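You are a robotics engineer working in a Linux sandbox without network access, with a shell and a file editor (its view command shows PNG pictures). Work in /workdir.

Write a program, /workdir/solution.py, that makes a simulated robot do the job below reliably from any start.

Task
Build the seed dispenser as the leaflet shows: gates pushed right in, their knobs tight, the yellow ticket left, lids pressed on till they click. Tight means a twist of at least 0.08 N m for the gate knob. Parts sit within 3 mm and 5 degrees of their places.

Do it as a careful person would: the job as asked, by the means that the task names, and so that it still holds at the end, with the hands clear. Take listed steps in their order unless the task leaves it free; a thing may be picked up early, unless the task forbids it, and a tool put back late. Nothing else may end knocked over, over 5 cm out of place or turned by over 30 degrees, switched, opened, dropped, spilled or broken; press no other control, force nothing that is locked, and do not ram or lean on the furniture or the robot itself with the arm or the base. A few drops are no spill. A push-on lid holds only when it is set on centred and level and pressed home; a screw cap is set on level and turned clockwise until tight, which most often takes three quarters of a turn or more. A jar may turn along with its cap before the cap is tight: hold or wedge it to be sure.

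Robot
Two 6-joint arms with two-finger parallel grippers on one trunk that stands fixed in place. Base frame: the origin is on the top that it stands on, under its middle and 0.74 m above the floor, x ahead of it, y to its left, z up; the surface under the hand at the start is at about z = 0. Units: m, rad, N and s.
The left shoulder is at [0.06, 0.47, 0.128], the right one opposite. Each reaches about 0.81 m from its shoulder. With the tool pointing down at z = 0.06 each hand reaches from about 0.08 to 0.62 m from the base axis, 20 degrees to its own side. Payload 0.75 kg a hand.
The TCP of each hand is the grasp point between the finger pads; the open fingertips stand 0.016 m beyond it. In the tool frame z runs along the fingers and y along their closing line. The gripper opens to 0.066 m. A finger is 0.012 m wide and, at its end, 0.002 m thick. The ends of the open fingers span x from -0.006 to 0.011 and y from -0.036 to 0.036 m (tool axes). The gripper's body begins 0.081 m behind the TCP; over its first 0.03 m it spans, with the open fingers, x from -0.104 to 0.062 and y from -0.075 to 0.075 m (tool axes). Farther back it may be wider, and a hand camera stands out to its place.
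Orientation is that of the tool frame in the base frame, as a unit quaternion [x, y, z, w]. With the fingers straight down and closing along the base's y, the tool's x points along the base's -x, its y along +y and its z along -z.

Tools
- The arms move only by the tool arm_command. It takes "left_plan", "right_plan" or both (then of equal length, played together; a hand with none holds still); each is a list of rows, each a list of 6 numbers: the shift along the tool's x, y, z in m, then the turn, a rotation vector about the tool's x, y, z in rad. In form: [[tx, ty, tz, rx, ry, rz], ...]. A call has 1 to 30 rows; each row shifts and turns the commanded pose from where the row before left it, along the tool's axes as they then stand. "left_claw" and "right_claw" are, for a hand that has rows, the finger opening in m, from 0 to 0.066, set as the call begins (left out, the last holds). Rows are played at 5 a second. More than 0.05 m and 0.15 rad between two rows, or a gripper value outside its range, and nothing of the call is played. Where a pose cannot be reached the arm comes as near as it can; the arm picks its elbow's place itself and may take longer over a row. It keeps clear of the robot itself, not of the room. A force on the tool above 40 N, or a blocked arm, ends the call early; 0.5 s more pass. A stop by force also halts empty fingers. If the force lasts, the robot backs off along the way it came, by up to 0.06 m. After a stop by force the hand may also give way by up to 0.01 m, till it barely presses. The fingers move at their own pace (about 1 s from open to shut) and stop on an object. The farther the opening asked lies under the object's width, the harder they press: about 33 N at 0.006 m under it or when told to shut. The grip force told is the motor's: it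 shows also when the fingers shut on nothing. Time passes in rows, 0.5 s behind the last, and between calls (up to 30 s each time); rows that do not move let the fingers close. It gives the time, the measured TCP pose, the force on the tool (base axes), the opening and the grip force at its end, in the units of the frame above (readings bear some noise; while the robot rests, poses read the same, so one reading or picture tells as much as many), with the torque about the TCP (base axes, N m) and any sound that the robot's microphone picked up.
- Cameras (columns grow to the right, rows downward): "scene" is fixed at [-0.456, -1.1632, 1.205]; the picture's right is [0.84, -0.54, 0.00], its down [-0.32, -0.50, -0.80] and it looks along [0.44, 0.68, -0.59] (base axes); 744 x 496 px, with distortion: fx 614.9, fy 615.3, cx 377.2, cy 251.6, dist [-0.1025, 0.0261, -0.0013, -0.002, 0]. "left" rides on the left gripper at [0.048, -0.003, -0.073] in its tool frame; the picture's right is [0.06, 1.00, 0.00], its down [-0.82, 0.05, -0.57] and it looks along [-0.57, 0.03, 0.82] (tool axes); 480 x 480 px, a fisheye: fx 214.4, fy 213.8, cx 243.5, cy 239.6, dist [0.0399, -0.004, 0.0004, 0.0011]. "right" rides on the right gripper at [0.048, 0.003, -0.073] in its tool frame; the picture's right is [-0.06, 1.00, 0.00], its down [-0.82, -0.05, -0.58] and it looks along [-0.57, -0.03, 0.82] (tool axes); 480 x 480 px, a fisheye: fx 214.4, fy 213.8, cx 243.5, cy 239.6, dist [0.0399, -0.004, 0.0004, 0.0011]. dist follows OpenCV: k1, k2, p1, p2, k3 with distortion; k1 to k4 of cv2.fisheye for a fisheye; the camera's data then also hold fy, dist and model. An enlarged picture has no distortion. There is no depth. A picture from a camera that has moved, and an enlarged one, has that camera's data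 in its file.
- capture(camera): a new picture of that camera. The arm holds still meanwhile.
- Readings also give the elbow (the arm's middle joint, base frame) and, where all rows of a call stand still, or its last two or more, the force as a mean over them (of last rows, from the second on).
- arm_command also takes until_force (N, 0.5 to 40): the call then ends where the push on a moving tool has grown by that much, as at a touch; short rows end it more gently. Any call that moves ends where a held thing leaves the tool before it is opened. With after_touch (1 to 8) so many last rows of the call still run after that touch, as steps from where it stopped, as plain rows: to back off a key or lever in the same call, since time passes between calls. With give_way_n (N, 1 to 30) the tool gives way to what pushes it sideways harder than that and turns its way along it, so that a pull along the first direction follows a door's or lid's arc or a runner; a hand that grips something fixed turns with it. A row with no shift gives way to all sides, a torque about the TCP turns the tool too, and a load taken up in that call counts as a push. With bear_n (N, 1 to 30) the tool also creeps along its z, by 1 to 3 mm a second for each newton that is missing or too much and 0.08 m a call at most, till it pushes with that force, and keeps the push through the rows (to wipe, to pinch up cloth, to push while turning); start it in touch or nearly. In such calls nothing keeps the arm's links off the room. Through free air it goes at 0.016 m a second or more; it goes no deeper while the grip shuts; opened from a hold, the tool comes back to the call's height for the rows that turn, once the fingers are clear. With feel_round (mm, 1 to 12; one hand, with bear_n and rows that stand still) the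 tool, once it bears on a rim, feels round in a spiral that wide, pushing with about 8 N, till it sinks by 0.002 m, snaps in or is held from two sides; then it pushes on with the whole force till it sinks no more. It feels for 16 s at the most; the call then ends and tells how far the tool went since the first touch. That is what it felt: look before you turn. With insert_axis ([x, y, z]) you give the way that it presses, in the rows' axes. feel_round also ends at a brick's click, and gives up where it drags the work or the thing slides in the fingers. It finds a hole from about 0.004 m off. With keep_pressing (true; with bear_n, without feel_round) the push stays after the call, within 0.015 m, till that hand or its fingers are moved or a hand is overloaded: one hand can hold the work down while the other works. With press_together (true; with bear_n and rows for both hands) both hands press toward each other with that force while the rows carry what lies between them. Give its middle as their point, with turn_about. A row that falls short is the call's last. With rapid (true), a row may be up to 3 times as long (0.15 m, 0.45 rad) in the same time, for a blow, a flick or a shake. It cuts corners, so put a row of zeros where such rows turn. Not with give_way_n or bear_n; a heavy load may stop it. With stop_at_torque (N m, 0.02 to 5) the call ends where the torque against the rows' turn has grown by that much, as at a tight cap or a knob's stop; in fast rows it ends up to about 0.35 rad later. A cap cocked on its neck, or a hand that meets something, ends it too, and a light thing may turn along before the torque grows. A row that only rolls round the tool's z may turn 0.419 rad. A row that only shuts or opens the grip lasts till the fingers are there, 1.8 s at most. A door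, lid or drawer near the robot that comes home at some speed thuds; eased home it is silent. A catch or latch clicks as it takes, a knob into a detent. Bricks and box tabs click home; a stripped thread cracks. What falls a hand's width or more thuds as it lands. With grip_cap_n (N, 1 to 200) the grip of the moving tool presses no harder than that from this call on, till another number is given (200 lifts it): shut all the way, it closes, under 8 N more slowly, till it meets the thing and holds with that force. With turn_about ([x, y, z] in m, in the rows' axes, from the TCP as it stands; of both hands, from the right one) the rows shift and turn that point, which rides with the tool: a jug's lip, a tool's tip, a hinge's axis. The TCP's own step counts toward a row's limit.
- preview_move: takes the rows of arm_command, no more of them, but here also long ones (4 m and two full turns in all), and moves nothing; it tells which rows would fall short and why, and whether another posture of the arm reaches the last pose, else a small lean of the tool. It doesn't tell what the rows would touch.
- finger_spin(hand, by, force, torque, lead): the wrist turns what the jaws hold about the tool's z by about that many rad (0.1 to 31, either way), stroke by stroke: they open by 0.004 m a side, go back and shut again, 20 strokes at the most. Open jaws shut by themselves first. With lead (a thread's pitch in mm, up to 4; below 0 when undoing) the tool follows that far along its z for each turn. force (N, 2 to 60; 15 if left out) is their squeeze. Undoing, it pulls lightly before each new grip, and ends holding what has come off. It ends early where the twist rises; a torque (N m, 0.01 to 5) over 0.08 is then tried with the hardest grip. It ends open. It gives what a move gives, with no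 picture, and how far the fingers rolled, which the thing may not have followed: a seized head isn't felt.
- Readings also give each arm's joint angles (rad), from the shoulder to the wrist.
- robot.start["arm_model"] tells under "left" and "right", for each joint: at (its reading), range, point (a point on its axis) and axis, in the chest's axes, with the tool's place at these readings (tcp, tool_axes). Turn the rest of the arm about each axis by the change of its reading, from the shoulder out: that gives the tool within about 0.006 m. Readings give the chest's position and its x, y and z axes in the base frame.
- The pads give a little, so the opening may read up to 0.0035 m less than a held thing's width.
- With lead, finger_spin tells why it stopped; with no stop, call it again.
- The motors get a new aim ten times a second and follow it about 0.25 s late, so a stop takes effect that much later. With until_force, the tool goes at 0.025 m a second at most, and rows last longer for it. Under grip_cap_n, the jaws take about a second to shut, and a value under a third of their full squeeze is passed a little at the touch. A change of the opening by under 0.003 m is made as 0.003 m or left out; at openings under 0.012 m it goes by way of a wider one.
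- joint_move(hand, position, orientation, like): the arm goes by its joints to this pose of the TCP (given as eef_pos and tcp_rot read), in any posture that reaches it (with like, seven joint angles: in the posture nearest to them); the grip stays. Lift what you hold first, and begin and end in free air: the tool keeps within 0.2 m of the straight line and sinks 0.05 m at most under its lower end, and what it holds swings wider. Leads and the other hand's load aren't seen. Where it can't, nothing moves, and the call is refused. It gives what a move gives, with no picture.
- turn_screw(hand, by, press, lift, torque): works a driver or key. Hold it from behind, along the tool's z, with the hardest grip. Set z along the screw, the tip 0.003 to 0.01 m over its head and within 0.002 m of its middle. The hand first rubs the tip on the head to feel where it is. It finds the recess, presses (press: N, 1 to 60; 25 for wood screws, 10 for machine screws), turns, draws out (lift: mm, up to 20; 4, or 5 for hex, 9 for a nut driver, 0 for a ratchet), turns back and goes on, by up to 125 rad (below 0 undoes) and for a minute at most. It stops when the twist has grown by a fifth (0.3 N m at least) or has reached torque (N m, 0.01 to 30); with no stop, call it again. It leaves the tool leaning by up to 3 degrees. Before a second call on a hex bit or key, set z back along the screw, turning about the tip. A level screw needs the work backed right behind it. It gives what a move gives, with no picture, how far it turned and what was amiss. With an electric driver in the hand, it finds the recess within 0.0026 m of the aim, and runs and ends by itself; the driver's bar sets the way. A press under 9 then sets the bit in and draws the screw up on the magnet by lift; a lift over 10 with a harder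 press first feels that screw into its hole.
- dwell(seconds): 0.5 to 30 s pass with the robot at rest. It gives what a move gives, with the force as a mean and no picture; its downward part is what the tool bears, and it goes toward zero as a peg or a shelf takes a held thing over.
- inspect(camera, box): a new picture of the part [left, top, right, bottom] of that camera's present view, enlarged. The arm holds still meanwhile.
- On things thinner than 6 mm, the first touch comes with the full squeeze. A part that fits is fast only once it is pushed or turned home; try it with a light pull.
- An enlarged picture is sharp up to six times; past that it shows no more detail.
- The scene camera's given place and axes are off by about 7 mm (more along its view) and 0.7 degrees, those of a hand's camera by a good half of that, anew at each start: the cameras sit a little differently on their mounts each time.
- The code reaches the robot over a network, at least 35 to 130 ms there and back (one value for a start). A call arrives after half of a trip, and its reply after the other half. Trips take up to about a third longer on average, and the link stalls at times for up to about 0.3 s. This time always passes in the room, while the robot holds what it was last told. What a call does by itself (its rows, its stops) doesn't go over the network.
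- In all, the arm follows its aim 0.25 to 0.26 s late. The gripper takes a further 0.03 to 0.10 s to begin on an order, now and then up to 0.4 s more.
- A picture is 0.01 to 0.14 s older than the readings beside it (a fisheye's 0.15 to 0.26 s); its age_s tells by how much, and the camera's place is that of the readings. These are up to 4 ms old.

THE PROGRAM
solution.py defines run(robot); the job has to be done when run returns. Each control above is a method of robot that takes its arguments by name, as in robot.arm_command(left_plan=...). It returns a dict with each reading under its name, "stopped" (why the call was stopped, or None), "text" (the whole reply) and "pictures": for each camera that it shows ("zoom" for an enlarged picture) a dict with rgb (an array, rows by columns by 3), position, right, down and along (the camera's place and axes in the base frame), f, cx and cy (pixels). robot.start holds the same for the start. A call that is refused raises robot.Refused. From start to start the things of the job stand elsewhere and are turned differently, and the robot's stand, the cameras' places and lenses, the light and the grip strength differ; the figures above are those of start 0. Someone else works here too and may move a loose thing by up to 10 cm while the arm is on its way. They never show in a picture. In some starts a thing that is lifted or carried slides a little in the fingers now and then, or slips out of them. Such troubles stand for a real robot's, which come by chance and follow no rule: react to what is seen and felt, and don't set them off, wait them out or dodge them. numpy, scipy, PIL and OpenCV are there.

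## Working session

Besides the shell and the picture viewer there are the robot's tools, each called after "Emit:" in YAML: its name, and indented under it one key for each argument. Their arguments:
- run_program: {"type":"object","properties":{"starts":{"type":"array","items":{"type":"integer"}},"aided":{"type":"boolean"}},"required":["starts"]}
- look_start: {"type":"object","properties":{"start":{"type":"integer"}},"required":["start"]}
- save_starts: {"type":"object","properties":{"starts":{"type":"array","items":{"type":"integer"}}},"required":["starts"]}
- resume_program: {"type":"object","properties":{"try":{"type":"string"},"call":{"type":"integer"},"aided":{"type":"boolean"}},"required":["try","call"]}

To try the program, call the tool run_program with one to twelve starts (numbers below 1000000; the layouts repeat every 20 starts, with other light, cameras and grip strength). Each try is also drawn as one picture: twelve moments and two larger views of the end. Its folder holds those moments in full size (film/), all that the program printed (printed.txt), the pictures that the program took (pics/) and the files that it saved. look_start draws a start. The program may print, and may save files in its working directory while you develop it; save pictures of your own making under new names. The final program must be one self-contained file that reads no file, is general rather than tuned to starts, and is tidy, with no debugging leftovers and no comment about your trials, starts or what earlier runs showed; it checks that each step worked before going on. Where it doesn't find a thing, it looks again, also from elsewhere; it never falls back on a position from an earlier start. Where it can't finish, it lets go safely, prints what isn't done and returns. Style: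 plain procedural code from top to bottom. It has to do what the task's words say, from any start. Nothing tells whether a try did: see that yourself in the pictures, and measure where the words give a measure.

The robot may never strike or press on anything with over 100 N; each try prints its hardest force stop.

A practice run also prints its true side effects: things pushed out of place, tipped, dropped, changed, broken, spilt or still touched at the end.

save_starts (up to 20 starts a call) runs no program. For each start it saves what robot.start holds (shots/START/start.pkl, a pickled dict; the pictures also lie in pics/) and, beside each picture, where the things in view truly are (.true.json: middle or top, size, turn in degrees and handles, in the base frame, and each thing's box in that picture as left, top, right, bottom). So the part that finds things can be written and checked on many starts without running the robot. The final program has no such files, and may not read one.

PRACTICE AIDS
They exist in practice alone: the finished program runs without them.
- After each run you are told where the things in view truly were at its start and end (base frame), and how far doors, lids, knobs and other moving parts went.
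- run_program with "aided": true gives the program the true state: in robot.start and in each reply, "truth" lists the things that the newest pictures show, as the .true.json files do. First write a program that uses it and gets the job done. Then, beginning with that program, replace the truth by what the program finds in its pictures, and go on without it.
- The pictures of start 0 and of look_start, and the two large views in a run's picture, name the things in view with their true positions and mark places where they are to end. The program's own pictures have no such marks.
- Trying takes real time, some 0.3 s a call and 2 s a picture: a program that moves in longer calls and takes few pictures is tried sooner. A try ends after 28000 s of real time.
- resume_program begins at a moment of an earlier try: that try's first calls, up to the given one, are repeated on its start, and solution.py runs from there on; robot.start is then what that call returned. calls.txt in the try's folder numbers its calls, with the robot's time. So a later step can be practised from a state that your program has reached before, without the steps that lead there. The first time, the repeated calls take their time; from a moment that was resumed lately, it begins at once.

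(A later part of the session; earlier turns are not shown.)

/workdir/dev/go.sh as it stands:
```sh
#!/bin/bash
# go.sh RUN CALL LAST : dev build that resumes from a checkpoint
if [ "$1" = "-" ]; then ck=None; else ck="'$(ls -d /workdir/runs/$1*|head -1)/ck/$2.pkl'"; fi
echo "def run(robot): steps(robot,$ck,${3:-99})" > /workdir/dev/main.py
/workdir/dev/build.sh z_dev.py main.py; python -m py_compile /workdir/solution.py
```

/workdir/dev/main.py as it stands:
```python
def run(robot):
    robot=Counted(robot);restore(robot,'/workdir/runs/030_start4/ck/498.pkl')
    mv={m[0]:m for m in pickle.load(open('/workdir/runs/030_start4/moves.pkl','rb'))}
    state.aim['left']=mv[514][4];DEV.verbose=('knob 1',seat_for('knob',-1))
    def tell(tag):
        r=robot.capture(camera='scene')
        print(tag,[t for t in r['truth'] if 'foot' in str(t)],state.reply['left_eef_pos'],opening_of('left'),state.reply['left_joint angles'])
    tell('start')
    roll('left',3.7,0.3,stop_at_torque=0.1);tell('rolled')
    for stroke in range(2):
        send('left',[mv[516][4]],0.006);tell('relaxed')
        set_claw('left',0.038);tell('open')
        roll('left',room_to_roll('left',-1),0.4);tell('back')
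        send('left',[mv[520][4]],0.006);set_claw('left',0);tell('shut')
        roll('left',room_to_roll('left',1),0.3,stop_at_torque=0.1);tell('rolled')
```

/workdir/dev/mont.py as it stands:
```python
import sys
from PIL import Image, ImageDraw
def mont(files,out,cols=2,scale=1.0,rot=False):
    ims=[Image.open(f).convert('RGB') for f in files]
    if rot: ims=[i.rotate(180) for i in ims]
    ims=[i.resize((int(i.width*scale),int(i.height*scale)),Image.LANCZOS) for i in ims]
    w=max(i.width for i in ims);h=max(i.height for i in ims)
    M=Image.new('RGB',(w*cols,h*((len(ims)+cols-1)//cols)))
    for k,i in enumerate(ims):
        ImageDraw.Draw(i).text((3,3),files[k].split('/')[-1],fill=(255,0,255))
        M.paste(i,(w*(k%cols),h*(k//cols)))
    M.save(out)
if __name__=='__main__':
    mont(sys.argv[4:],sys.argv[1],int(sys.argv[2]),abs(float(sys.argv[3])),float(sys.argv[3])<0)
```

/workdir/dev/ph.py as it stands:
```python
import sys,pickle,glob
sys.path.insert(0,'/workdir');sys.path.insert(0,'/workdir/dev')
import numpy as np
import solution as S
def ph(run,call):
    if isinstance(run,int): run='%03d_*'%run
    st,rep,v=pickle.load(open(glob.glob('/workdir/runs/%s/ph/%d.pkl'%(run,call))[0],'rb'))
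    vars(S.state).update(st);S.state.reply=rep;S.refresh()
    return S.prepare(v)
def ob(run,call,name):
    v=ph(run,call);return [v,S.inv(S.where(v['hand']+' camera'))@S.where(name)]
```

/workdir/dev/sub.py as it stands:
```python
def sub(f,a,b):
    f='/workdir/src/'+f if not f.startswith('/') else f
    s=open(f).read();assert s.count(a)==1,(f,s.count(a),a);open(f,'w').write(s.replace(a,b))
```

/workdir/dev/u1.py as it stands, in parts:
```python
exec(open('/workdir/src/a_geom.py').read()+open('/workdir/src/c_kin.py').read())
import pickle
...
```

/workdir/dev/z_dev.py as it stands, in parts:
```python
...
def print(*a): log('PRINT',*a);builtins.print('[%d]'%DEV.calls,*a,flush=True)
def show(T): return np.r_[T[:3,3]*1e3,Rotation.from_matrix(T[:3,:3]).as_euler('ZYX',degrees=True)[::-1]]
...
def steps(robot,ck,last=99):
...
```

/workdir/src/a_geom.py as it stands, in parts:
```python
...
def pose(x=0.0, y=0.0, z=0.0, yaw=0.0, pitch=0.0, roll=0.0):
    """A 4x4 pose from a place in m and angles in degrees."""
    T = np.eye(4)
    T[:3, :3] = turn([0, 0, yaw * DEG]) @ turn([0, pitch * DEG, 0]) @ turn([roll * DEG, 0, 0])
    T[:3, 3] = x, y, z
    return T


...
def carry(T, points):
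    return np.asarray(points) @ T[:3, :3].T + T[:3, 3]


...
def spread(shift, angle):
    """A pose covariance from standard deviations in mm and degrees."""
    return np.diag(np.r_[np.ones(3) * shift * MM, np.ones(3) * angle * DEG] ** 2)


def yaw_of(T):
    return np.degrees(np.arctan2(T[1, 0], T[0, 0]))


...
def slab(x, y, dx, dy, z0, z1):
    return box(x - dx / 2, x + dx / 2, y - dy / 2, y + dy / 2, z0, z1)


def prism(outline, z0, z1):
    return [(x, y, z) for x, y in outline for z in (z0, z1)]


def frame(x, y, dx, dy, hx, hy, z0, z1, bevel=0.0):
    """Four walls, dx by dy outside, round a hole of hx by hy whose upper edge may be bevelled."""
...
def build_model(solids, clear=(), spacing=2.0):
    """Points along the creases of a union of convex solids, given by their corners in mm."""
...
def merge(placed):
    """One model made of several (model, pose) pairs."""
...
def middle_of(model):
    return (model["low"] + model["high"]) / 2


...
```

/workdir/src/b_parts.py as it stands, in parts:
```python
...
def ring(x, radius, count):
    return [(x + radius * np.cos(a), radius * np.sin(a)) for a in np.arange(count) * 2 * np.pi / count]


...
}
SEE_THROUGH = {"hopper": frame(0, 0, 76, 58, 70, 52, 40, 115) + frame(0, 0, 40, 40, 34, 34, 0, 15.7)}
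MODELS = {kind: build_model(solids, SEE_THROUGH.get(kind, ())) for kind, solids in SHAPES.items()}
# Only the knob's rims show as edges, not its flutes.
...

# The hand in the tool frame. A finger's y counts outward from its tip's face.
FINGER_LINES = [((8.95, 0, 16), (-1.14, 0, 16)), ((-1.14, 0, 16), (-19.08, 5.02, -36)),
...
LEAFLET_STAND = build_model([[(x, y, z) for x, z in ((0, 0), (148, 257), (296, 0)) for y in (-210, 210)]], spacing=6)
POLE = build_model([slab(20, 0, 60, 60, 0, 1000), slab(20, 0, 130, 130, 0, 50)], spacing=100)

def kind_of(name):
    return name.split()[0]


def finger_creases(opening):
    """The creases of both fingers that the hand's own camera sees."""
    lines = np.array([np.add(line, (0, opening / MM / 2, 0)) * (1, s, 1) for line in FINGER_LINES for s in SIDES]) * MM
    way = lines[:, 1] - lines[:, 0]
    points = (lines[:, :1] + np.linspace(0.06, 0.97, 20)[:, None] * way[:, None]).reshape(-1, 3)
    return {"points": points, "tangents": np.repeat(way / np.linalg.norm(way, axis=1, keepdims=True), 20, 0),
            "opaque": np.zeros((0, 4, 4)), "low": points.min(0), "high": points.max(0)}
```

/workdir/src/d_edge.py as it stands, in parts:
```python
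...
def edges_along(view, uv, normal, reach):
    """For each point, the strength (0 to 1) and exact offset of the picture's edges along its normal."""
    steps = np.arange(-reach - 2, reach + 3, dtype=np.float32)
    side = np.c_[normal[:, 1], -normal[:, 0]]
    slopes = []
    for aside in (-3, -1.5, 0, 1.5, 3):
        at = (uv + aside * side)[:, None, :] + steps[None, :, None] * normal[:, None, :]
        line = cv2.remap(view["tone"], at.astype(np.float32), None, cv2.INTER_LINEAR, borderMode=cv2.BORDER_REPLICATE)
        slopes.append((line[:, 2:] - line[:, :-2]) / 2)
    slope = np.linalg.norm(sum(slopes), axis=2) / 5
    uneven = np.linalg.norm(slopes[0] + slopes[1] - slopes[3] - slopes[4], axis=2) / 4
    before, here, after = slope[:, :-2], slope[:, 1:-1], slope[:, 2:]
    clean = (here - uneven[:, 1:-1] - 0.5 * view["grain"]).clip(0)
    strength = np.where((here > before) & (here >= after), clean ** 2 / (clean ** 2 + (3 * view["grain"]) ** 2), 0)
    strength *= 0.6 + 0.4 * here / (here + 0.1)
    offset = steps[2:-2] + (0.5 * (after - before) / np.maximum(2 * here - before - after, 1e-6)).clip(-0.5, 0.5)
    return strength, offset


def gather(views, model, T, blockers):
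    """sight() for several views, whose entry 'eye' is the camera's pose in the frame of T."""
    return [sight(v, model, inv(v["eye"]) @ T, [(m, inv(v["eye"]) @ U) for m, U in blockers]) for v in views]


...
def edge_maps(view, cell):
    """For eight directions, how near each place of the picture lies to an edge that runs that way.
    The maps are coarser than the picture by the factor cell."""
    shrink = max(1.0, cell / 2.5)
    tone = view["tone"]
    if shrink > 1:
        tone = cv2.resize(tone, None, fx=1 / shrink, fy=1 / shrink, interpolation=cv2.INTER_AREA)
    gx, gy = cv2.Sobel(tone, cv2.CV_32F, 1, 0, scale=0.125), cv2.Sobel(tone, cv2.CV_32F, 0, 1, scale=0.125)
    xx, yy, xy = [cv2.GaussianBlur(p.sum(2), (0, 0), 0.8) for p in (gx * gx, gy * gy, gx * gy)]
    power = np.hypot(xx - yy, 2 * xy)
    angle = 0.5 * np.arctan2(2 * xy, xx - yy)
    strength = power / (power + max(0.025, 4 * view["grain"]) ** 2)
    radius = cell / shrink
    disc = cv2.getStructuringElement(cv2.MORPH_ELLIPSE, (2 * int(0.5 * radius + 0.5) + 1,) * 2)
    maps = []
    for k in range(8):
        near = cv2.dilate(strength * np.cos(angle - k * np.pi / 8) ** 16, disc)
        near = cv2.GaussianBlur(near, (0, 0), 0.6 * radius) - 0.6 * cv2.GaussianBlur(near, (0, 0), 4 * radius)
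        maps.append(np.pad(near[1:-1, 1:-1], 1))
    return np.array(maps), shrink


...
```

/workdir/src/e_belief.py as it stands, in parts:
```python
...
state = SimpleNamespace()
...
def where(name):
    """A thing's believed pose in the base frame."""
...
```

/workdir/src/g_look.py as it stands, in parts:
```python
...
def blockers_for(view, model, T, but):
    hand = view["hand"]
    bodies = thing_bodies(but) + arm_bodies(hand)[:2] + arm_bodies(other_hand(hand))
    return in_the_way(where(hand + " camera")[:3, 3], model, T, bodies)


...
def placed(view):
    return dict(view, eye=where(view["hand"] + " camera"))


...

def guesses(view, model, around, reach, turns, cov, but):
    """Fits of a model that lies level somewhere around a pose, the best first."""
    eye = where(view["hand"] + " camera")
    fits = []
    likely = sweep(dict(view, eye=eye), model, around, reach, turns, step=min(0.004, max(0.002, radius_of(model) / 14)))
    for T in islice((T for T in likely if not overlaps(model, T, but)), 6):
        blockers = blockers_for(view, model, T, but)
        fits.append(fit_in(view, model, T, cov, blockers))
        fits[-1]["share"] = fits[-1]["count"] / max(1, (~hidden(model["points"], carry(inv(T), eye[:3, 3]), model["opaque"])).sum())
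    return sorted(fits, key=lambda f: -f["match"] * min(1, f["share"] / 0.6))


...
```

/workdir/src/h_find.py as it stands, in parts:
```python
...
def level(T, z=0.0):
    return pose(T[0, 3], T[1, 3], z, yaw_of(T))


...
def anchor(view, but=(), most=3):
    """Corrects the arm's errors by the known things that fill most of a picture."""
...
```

```bash
cd /tmp/w; grep -A14 "held thing left" /workdir/runs/030_start6/log.txt | cut -c1-170 | head -24;  grep -A10 "held thing left" /workdir/runs/030_start9/log.txt | cut -c1-170 | head -14; ls /workdir/runs/026_start1/; ls /workdir/runs/026_start1/ph | sort -n | tail -12 | tr '\n' ' '; cat > /workdir/dev/x1.py <<'E'
import sys;sys.path.insert(0,'/workdir/dev')
from ph import *
from PIL import Image
ims=[]
for a in sys.argv[1:]:
    run,c=a.split(':');v=ph(run,int(c));ims.append((255*(v['rgb']/255)**.8).astype(np.uint8)[::-1,::-1])
while len(ims)%4 and len(ims)>4: ims.append(ims[0]*0)
Image.fromarray(np.vstack([np.hstack(ims[i:i+4]) for i in range(0,len(ims),4)])).save('/tmp/a.png')
E
ls /workdir/runs/030_start6/ph | sort -n | awk '$1+0>738 && $1+0<760' | tr '\n' ' '; ls /workdir/runs/030_start9/ph | sort -n | awk '$1+0>108 && $1+0<130' | tr '\n' ' '
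```

```text
[740 1060s]    > arm_command stopped in row 5 (left hand): the held thing left the tool; the commanded pose is now the measured one
[740 1063s] PRINT hopper: the left arm was stopped: stopped in row 5 (left hand): the held thing left the tool; the commanded pose is now the measured one
[740 1063s] RECOVER {'left': (['hopper 1'], 0.0), 'right': ([], 0.066)} set()
[740 1063s] CHECKPOINT trouble call 740 real 1336 cpu 68
[742 1065s]     mv go -23.2 aside [-171.4   35.     0. ] turn [ 1.  -0.1 31.6] F [-0.4, -0.5, 2.0] M [0.03, -0.02, 0.02] e [-0.  -0.3 -0.1 -0.   0.   0. ] op 0.0
[748 1075s]   accept #324 l foot m=0.42 n=3532 d [-0.9 -0.  -0.6 -0.1  0.1  0. ] sd [1.7 1.9 1.2 0.3 0.3 0.3]
[748 1075s]   NO MATCH #325 l ['rack', 'ticket 1'] (np.float64(0.28), 753)
[748 1075s]   NO MATCH #326 l ['hopper 2'] (np.float64(0.26), 645)
[748 1075s]   guesses ['0.16/1.0@202,-17,69', '0.13/1.0@241,57,82', '0.12/1.0@192,-25,95', '0.11/1.0@246,54,69', '0.10/1.0@207,11,-20', '0.07/1.0@231,179,122']
[748 1075s] SEARCH ['hopper 1'] [240.  94.  31.] left ['hopper 1']
[750 1080s]   accept #328 l foot m=0.43 n=3516 d [-0.8 -0.3 -0.1 -0.2  0.2  0. ] sd [1.8 1.9 1.3 0.3 0.3 0.3]
[750 1080s]   NO MATCH #329 l ['rack', 'ticket 1'] (np.float64(0.33), 186)
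[750 1080s]   NO MATCH #330 l ['hopper 2'] (np.float64(0.29), 449)
[750 1080s]   guesses ['0.12/1.0@293,203,-40', '0.10/1.0@257,200,50', '0.09/1.0@259,209,63', '0.09/1.0@250,60,76', '0.08/1.0@205,14,-12', '0.07/1.0@255,213,-34']
[750 1080s] SEARCH ['hopper 1'] [240.  94.  31.] left ['hopper 1']
[752 1084s]   accept #332 l foot m=0.42 n=4376 d [ 0.4  0.7  0.1 -0.1 -0.   0.1] sd [1.7 2.2 1.7 0.3 0.3 0.3]
[111 136s]    > arm_command stopped in row 6 (left hand): the held thing left the tool; the commanded pose is now the measured one
[111 138s] PRINT panel: the left arm was stopped: stopped in row 6 (left hand): the held thing left the tool; the commanded pose is now the measured one
[111 138s] RECOVER {'left': (['panel 1'], 0.0), 'right': ([], 0.066)} set()
[111 138s] CHECKPOINT trouble call 111 real 189 cpu 11
[113 140s]     mv go 41.1 aside [ 25.6 130.4   0. ] turn [ 0.2 -0.2 -0.5] F [0.8, 0.3, 2.2] M [-0.02, -0.01, -0.01] e [-0.  -0.2 -0.  -0.   0.   0. ] op 0.0
[119 147s]   accept #84 l foot m=0.63 n=2018 d [ 0.7 -2.2  1.2 -0.3  0.1  0.2] sd [2.1 1.7 1.3 0.3 0.3 0.3]
[119 147s]   accept #85 l pan m=0.48 n=539 d [ 0.5 -0.   0.8 -0.  -0.  -0.2] sd [0.8 0.9 0.7 0.2 0.2 0.3]
[119 147s]   NO MATCH #86 l ['rack', 'ticket 1'] (np.float64(0.33), 663)
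[119 147s]   guesses ['0.56/0.9@392,277,-1', '0.49/1.1@408,451,-3', '0.30/1.0@511,327,-77', '0.25/1.0@534,373,15', '0.22/0.9@512,252,-95', '0.21/1.0@513,255,82']
[120 147s] SEARCH ['panel 1'] [445. 373.  -2.] left ['panel 1']
[122 151s]   accept #89 l foot m=0.58 n=1804 d [-1.3 -0.8  0.6 -0.1  0.1 -0.1] sd [2.6 2.8 2.3 0.4 0.3 0.4]
[122 151s]   accept #90 l pan m=0.45 n=559 d [-0.3 -0.4  0.1 -0.1  0.  -0.1] sd [0.9 0.9 0.8 0.2 0.2 0.3]
calls.txt
film
film.png
moves.pkl
ov
ph
pics
printed.txt
solution.py
778.pkl 780.pkl 789.pkl 791.pkl 799.pkl 802.pkl 804.pkl 739.pkl 748.pkl 750.pkl 752.pkl 754.pkl 756.pkl 758.pkl 110.pkl 119.pkl 120.pkl 122.pkl 124.pkl 125.pkl 127.pkl 129.pkl 
```

```bash
cd /tmp/w; python /workdir/dev/x1.py 030_start6:739 030_start6:748 030_start6:750 030_start9:110 030_start9:119 030_start9:122 026_start1:802 026_start1:804; tail -22 /workdir/runs/026_start1/printed.txt | cut -c1-200
```

```text
    else: mount(kind,side)
          ~~~~~^^^^^^^^^^^
  File "solution.py", line 1851, in g
    r=f(*a,**k)
  File "solution.py", line 1767, in mount
    name = fetch(["ticket 1" if side > 0 else "ticket 2"] if kind == "ticket" else names, seat)
  File "solution.py", line 1528, in fetch
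    take("left", name, grip, turned)
    ~~~~^^^^^^^^^^^^^^^^^^^^^^^^^^^^
  File "solution.py", line 1467, in take
    glide(hand, raised(where(hand), 0.04), 0.008, rest=2)
    ~~~~~^^^^^^^^^^^^^^^^^^^^^^^^^^^^^^^^^^^^^^^^^^^^^^^^
  File "solution.py", line 829, in glide
    send(hand, [q + offset for q in path[1:]], 0.03, rest)
    ~~~~^^^^^^^^^^^^^^^^^^^^^^^^^^^^^^^^^^^^^^^^^^^^^^^^^^
  File "solution.py", line 1821, in send
    q0=state.q[hand];_send(hand,path,*a,**k)
                     ~~~~~^^^^^^^^^^^^^^^^^^
  File "solution.py", line 778, in send
    raise Trouble("the %s arm was stopped: %s" % (hand, state.reply["stopped"]))
<run_path>.Trouble: the left arm was stopped: stopped in row 7 (left hand): the held thing left the tool; the commanded pose is now the measured one
[811 1129s] END real 656 cpu 3
```

View /tmp/a.png

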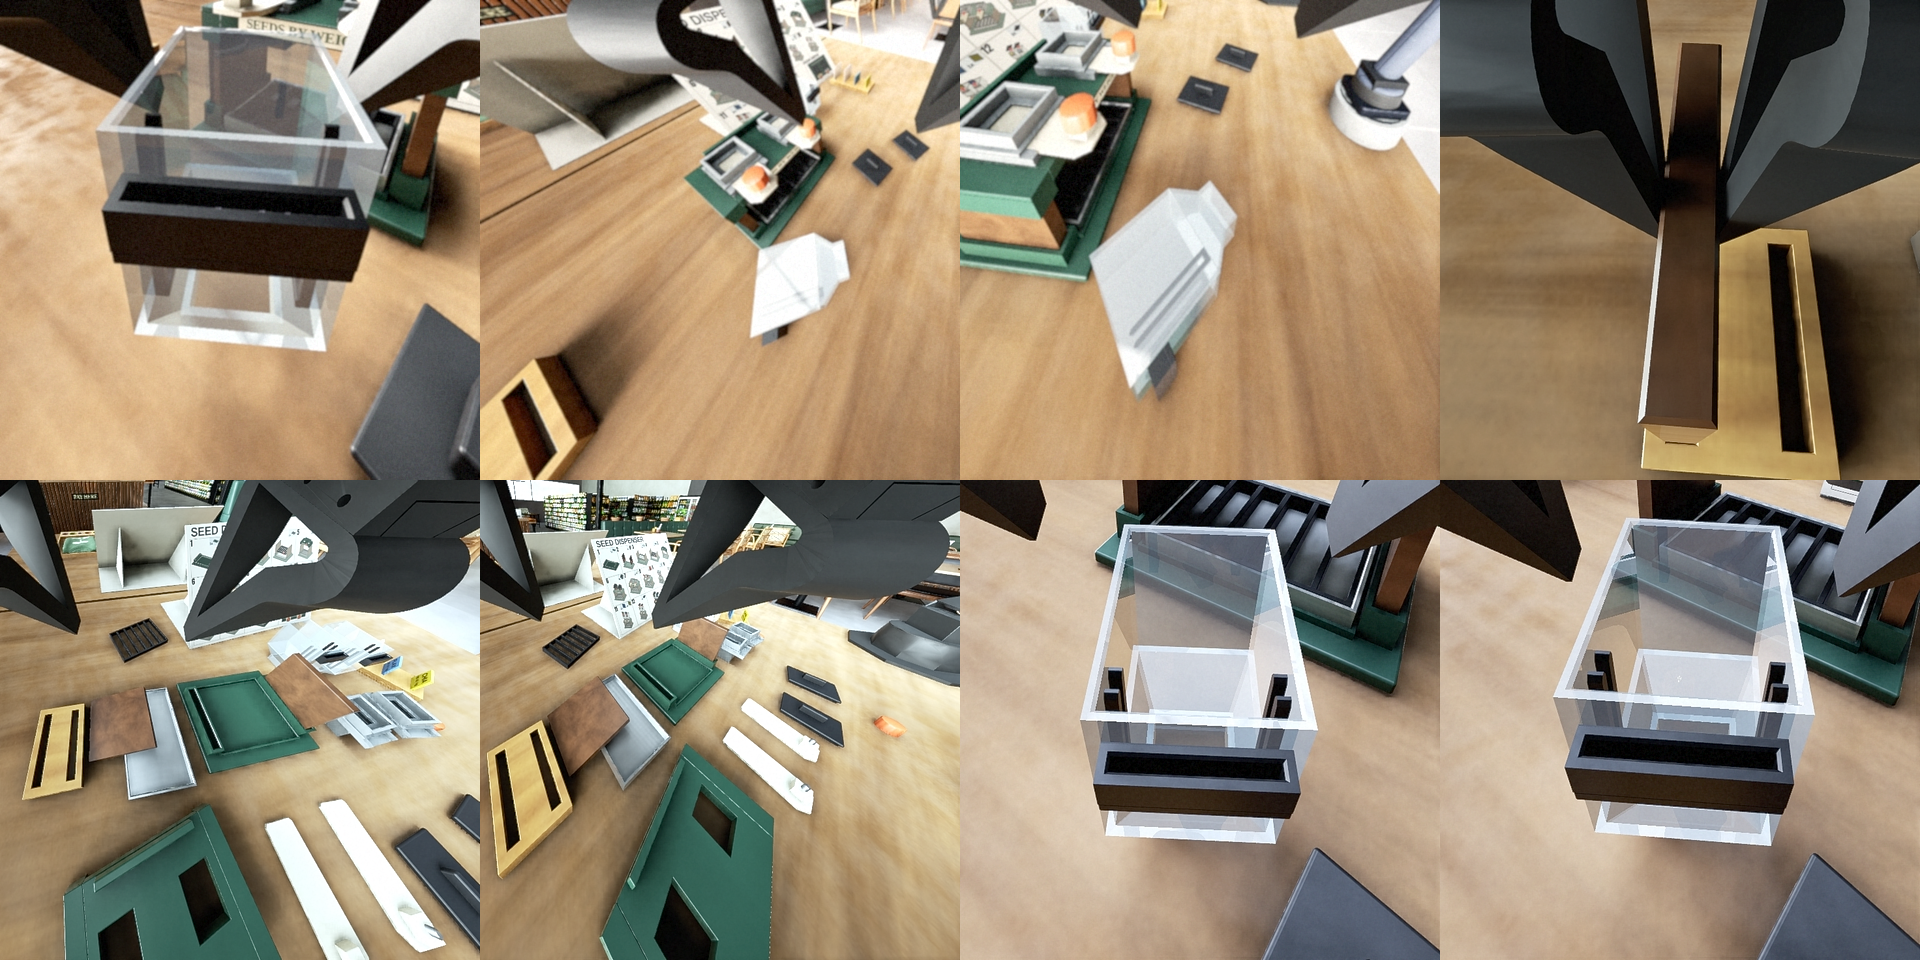

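```bash
cd /workdir; cp -r src /workdir/dev/src_030; cat dev/sub.py; python - <<'E'
import sys;sys.path.insert(0,'/workdir/dev')
from sub import sub
sub('/workdir/src/b_parts.py','''SEE_THROUGH = {"hopper": frame(0, 0, 76, 58, 70, 52, 40, 115) + frame(0, 0, 40, 40, 34, 34, 0, 15.7)}''',
'''SEE_THROUGH = {"hopper": frame(0, 0, 76, 58, 70, 52, 40, 115) + frame(0, 0, 40, 40, 34, 34, 0, 15.7)
               + [slab(0, 0, 40, 40, 15.7, 15.7)[::2] + slab(0, 0, 76, 58, 40, 40)[::2]]}''')
sub('/workdir/src/b_parts.py','''POLE = build_model([slab(20, 0, 60, 60, 0, 1000), slab(20, 0, 130, 130, 0, 50)], spacing=100)''',
'''POLE = build_model([prism(ring(-4, 52, 12), 0, 45), slab(-4, 0, 72, 72, 45, 105), prism(ring(-4, 34, 6), 105, 1000)], spacing=40)''')
sub('/workdir/src/b_parts.py','''# The hand in the tool frame.''','''# How a part that has toppled may lie (pitch and roll).
TOPPLED = {"hopper": [(0, 90), (0, -90), (90, 0), (-79, 0)], "spout": [(0, 82), (0, -82), (82, 0), (-70, 0)],
           "knob": [(90, 0)], "panel": [(0, 90)], "pane": [(90, 0)], "ticket": [(90, 0)]}

# The hand in the tool frame.''')
sub('/workdir/src/b_parts.py','''def finger_creases(''','''def lying_poses(kind):
    """The poses of a toppled part whose middle lies over the origin."""
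    poses = [pose(pitch=pitch, roll=roll) @ pose(*-middle_of(MODELS[kind])) for pitch, roll in TOPPLED.get(kind, ())]
    return [pose(0, 0, -carry(T, MODELS[kind]["points"])[:, 2].min()) @ T for T in poses]


def finger_creases(''')
sub('/workdir/src/a_geom.py','''def yaw_of(T):''','''def in_own_axes(T, cov):
    """A covariance that is told along the base's axes, told along those of the pose T."""
    A = np.kron(np.eye(2), T[:3, :3].T)
    return A @ cov @ A.T


def stands(T):
    return T[2, 2] > 0.97


def yaw_of(T):''')
E
dev/go.sh - 0 99; cd /tmp/w; cat > t1.py <<'E'
import sys;sys.path.insert(0,'/workdir/dev')
from ph import *
import time
for run,c,name in (('030_start6',748,'hopper 1'),('030_start6',750,'hopper 1'),('030_start9',119,'panel 1'),('030_start9',122,'panel 1')):
    v=ph(run,c);kind=S.kind_of(name);around=S.level(S.where(name));S.anchor(v,[name])
    cov=S.spread((3,3,2),(.5,.5,3))
    for rest in S.lying_poses(kind):
        t=time.time();m=S.merge([(S.MODELS[kind],rest)])
        S.overlaps=lambda *a:False
        g=S.guesses(v,m,around,0.14,180,cov+S.spread((0,0,4),(5,5,0)),[name])
        print(run,c,[(round(f['match'],2),f['count'],S.show(f['pose']).round().tolist()) for f in g[:3]],round(time.time()-t,1))
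E
rm -rf ov; python t1.py; python /workdir/dev/mont.py /tmp/a.png 5 0.75 $(grep -l . /dev/null; ls ov/* | tr '\n' ' ' | python -c "
import sys,re
L=open('log.txt').read().split('\n')
print(' '.join(sys.stdin.read().split()))") >/dev/null; ls ov | wc -l
```

```text
def sub(f,a,b):
    f='/workdir/src/'+f if not f.startswith('/') else f
    s=open(f).read();assert s.count(a)==1,(f,s.count(a),a);open(f,'w').write(s.replace(a,b))
030_start6 748 [(np.float64(0.25), 1021, [365.0, 158.0, 0.0, -1.0, 4.0, -12.0]), (np.float64(0.26), 768, [369.0, 71.0, -0.0, -2.0, 2.0, -22.0]), (np.float64(0.23), 772, [365.0, 86.0, 1.0, -4.0, 4.0, -27.0])] 0.9
030_start6 748 [(np.float64(0.34), 833, [365.0, 59.0, -0.0, -8.0, 1.0, -11.0]), (np.float64(0.27), 1042, [357.0, 74.0, -0.0, 3.0, 5.0, -12.0]), (np.float64(0.3), 836, [361.0, 156.0, 2.0, -3.0, -2.0, -97.0])] 1.1
030_start6 748 [(np.float64(0.37), 905, [367.0, 62.0, -0.0, 1.0, 5.0, 76.0]), (np.float64(0.41), 742, [373.0, 94.0, 3.0, 2.0, -10.0, -100.0]), (np.float64(0.39), 766, [376.0, 109.0, 3.0, 2.0, 0.0, -99.0])] 1.0
030_start6 748 [(np.float64(0.43), 692, [378.0, 148.0, -2.0, -2.0, 5.0, 178.0]), (np.float64(0.25), 1425, [232.0, -8.0, 1.0, 1.0, -2.0, 168.0]), (np.float64(0.25), 940, [360.0, 68.0, -0.0, 2.0, 2.0, 74.0])] 0.9
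030_start6 750 [(np.float64(0.23), 856, [361.0, 83.0, -0.0, -4.0, 7.0, -12.0]), (np.float64(0.21), 1322, [235.0, -26.0, -3.0, -3.0, -8.0, 80.0]), (np.float64(0.14), 1274, [278.0, -23.0, -1.0, 7.0, 4.0, -101.0])] 1.1
030_start6 750 [(np.float64(0.36), 1566, [264.0, 190.0, 1.0, 2.0, -4.0, -45.0]), (np.float64(0.26), 917, [362.0, 60.0, -2.0, -1.0, 3.0, -12.0]), (np.float64(0.19), 989, [362.0, 86.0, 1.0, -1.0, 3.0, -21.0])] 1.0
030_start6 750 [(np.float64(0.27), 1516, [266.0, 189.0, -3.0, -1.0, -2.0, 45.0]), (np.float64(0.31), 574, [374.0, 48.0, 1.0, 3.0, -6.0, 114.0]), (np.float64(0.21), 1335, [205.0, -46.0, -2.0, -2.0, -5.0, 76.0])] 1.0
030_start6 750 [(np.float64(0.23), 1467, [235.0, 1.0, -2.0, -1.0, -2.0, 166.0]), (np.float64(0.25), 759, [371.0, 87.0, 0.0, -1.0, 1.0, -113.0]), (np.float64(0.19), 1007, [358.0, 66.0, -0.0, 1.0, -1.0, -102.0])] 1.0
030_start9 119 [(np.float64(0.7), 357, [438.0, 386.0, 8.0, 2.0, 4.0, 178.0]), (np.float64(0.7), 357, [438.0, 386.0, 8.0, -2.0, -4.0, -2.0]), (np.float64(0.73), 231, [424.0, 492.0, -3.0, -3.0, 7.0, -93.0])] 0.7
030_start9 122 [(np.float64(0.67), 269, [431.0, 489.0, 4.0, 11.0, -3.0, -93.0]), (np.float64(0.67), 231, [432.0, 489.0, 1.0, -13.0, -1.0, 88.0]), (np.float64(0.53), 379, [445.0, 377.0, 1.0, -9.0, -8.0, 1.0])] 0.7
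22
```

```bash
cd /workdir; python - <<'E'
import sys;sys.path.insert(0,'/workdir/dev')
from sub import sub
sub('d_edge.py','''    strength *= 0.6 + 0.4 * here / (here + 0.1)
''','''    strength *= 0.6 + 0.4 * here / (here + 0.1)
    if "unexplained" in view:
        at = uv[:, None, :] + steps[None, 2:-2, None] * normal[:, None, :]
        strength *= cv2.remap(view["unexplained"], at.astype(np.float32), None, cv2.INTER_LINEAR)
''')
sub('d_edge.py','''    radius = cell / shrink
''','''    if "unexplained" in view:
        strength *= cv2.resize(view["unexplained"], strength.shape[::-1], interpolation=cv2.INTER_AREA)
    radius = cell / shrink
''')
sub('g_look.py','''def guesses(view''','''def without_known(view, but):
    """The same picture, in which the edges of the known things no longer count."""
    mask, eye = np.ones(view["tone"].shape[:2], np.float32), where(view["hand"] + " camera")
    for name in state.things:
        if name not in but:
            model, T = MODELS[kind_of(name)], where(name)
            for u, v in gather([placed(view)], model, T, blockers_for(view, model, T, list(but) + [name]))[0]["uv"]:
                cv2.circle(mask, (round(u), round(v)), 3, 0.2, -1)
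    return dict(view, unexplained=mask)


def guesses(view''')
E
dev/go.sh - 0 99; cd /tmp/w; sed -i 's/S.anchor(v,\[name\])/S.anchor(v,[name]);v=S.without_known(v,[name])/' t1.py; rm -rf ov; python t1.py | sed 's/np.float64//g'; ls ov
```

```text
030_start6 748 [((0.25), 1501, [268.0, 184.0, 3.0, 0.0, 1.0, 135.0]), ((0.18), 1557, [260.0, 212.0, 3.0, -1.0, 1.0, 45.0]), ((0.16), 1493, [286.0, 166.0, 5.0, -0.0, 5.0, 133.0])] 0.8
030_start6 748 [((0.26), 1493, [261.0, 191.0, 3.0, -0.0, -1.0, -45.0]), ((0.19), 1539, [248.0, 204.0, 3.0, -0.0, -1.0, -45.0]), ((0.19), 1628, [286.0, 182.0, 5.0, -1.0, 4.0, 45.0])] 0.8
030_start6 748 [((0.17), 1301, [257.0, 194.0, 3.0, -3.0, 1.0, 45.0]), ((0.17), 1388, [275.0, 227.0, -2.0, 0.0, -1.0, -46.0]), ((0.16), 1495, [267.0, 208.0, -1.0, 0.0, -2.0, -135.0])] 0.8
030_start6 748 [((0.22), 1431, [258.0, 199.0, -4.0, -2.0, 2.0, -134.0]), ((0.16), 1530, [274.0, 216.0, 0.0, 2.0, 1.0, 44.0]), ((0.16), 1497, [310.0, 211.0, 1.0, 2.0, -4.0, -46.0])] 0.8
030_start6 750 [((0.3), 1521, [296.0, 215.0, -2.0, 2.0, -7.0, -46.0]), ((0.28), 1477, [293.0, 218.0, -1.0, 2.0, -3.0, -45.0]), ((0.23), 1557, [268.0, 186.0, 2.0, -2.0, 0.0, 135.0])] 0.9
030_start6 750 [((0.36), 1592, [264.0, 190.0, 1.0, 2.0, -4.0, -45.0]), ((0.18), 1331, [258.0, 234.0, -1.0, 0.0, 2.0, 134.0]), ((0.15), 1565, [285.0, 170.0, 1.0, -2.0, 9.0, 134.0])] 0.9
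030_start6 750 [((0.27), 1516, [266.0, 189.0, -3.0, -1.0, -2.0, 45.0]), ((0.23), 1391, [294.0, 218.0, 3.0, -0.0, 2.0, -135.0]), ((0.17), 1395, [277.0, 200.0, 1.0, -0.0, 2.0, -136.0])] 0.9
030_start6 750 [((0.24), 1497, [257.0, 189.0, -3.0, -3.0, -9.0, -134.0]), ((0.2), 1488, [265.0, 195.0, 1.0, 6.0, -1.0, -135.0]), ((0.19), 1478, [294.0, 210.0, 1.0, -0.0, -2.0, 135.0])] 0.9
030_start9 119 [((0.68), 279, [426.0, 490.0, 1.0, -4.0, -4.0, 88.0]), ((0.68), 279, [426.0, 490.0, 1.0, 4.0, 4.0, -92.0]), ((0.65), 357, [438.0, 386.0, 8.0, 3.0, 4.0, 178.0])] 0.5
030_start9 122 [((0.59), 212, [427.0, 488.0, -1.0, -12.0, 3.0, 87.0]), ((0.59), 212, [427.0, 488.0, -1.0, 12.0, -3.0, -93.0]), ((0.49), 379, [445.0, 377.0, 1.0, 8.0, 7.0, -179.0])] 0.6
0001_0.jpg
0002_0.jpg
0003_0.jpg
0004_0.jpg
0005_0.jpg
0006_0.jpg
0007_0.jpg
0008_0.jpg
0009_0.jpg
0010_0.jpg
0011_0.jpg
0012_0.jpg
0013_0.jpg
0014_0.jpg
0015_0.jpg
0016_0.jpg
0017_0.jpg
0018_0.jpg
0019_0.jpg
0020_0.jpg
0021_0.jpg
0022_0.jpg
```

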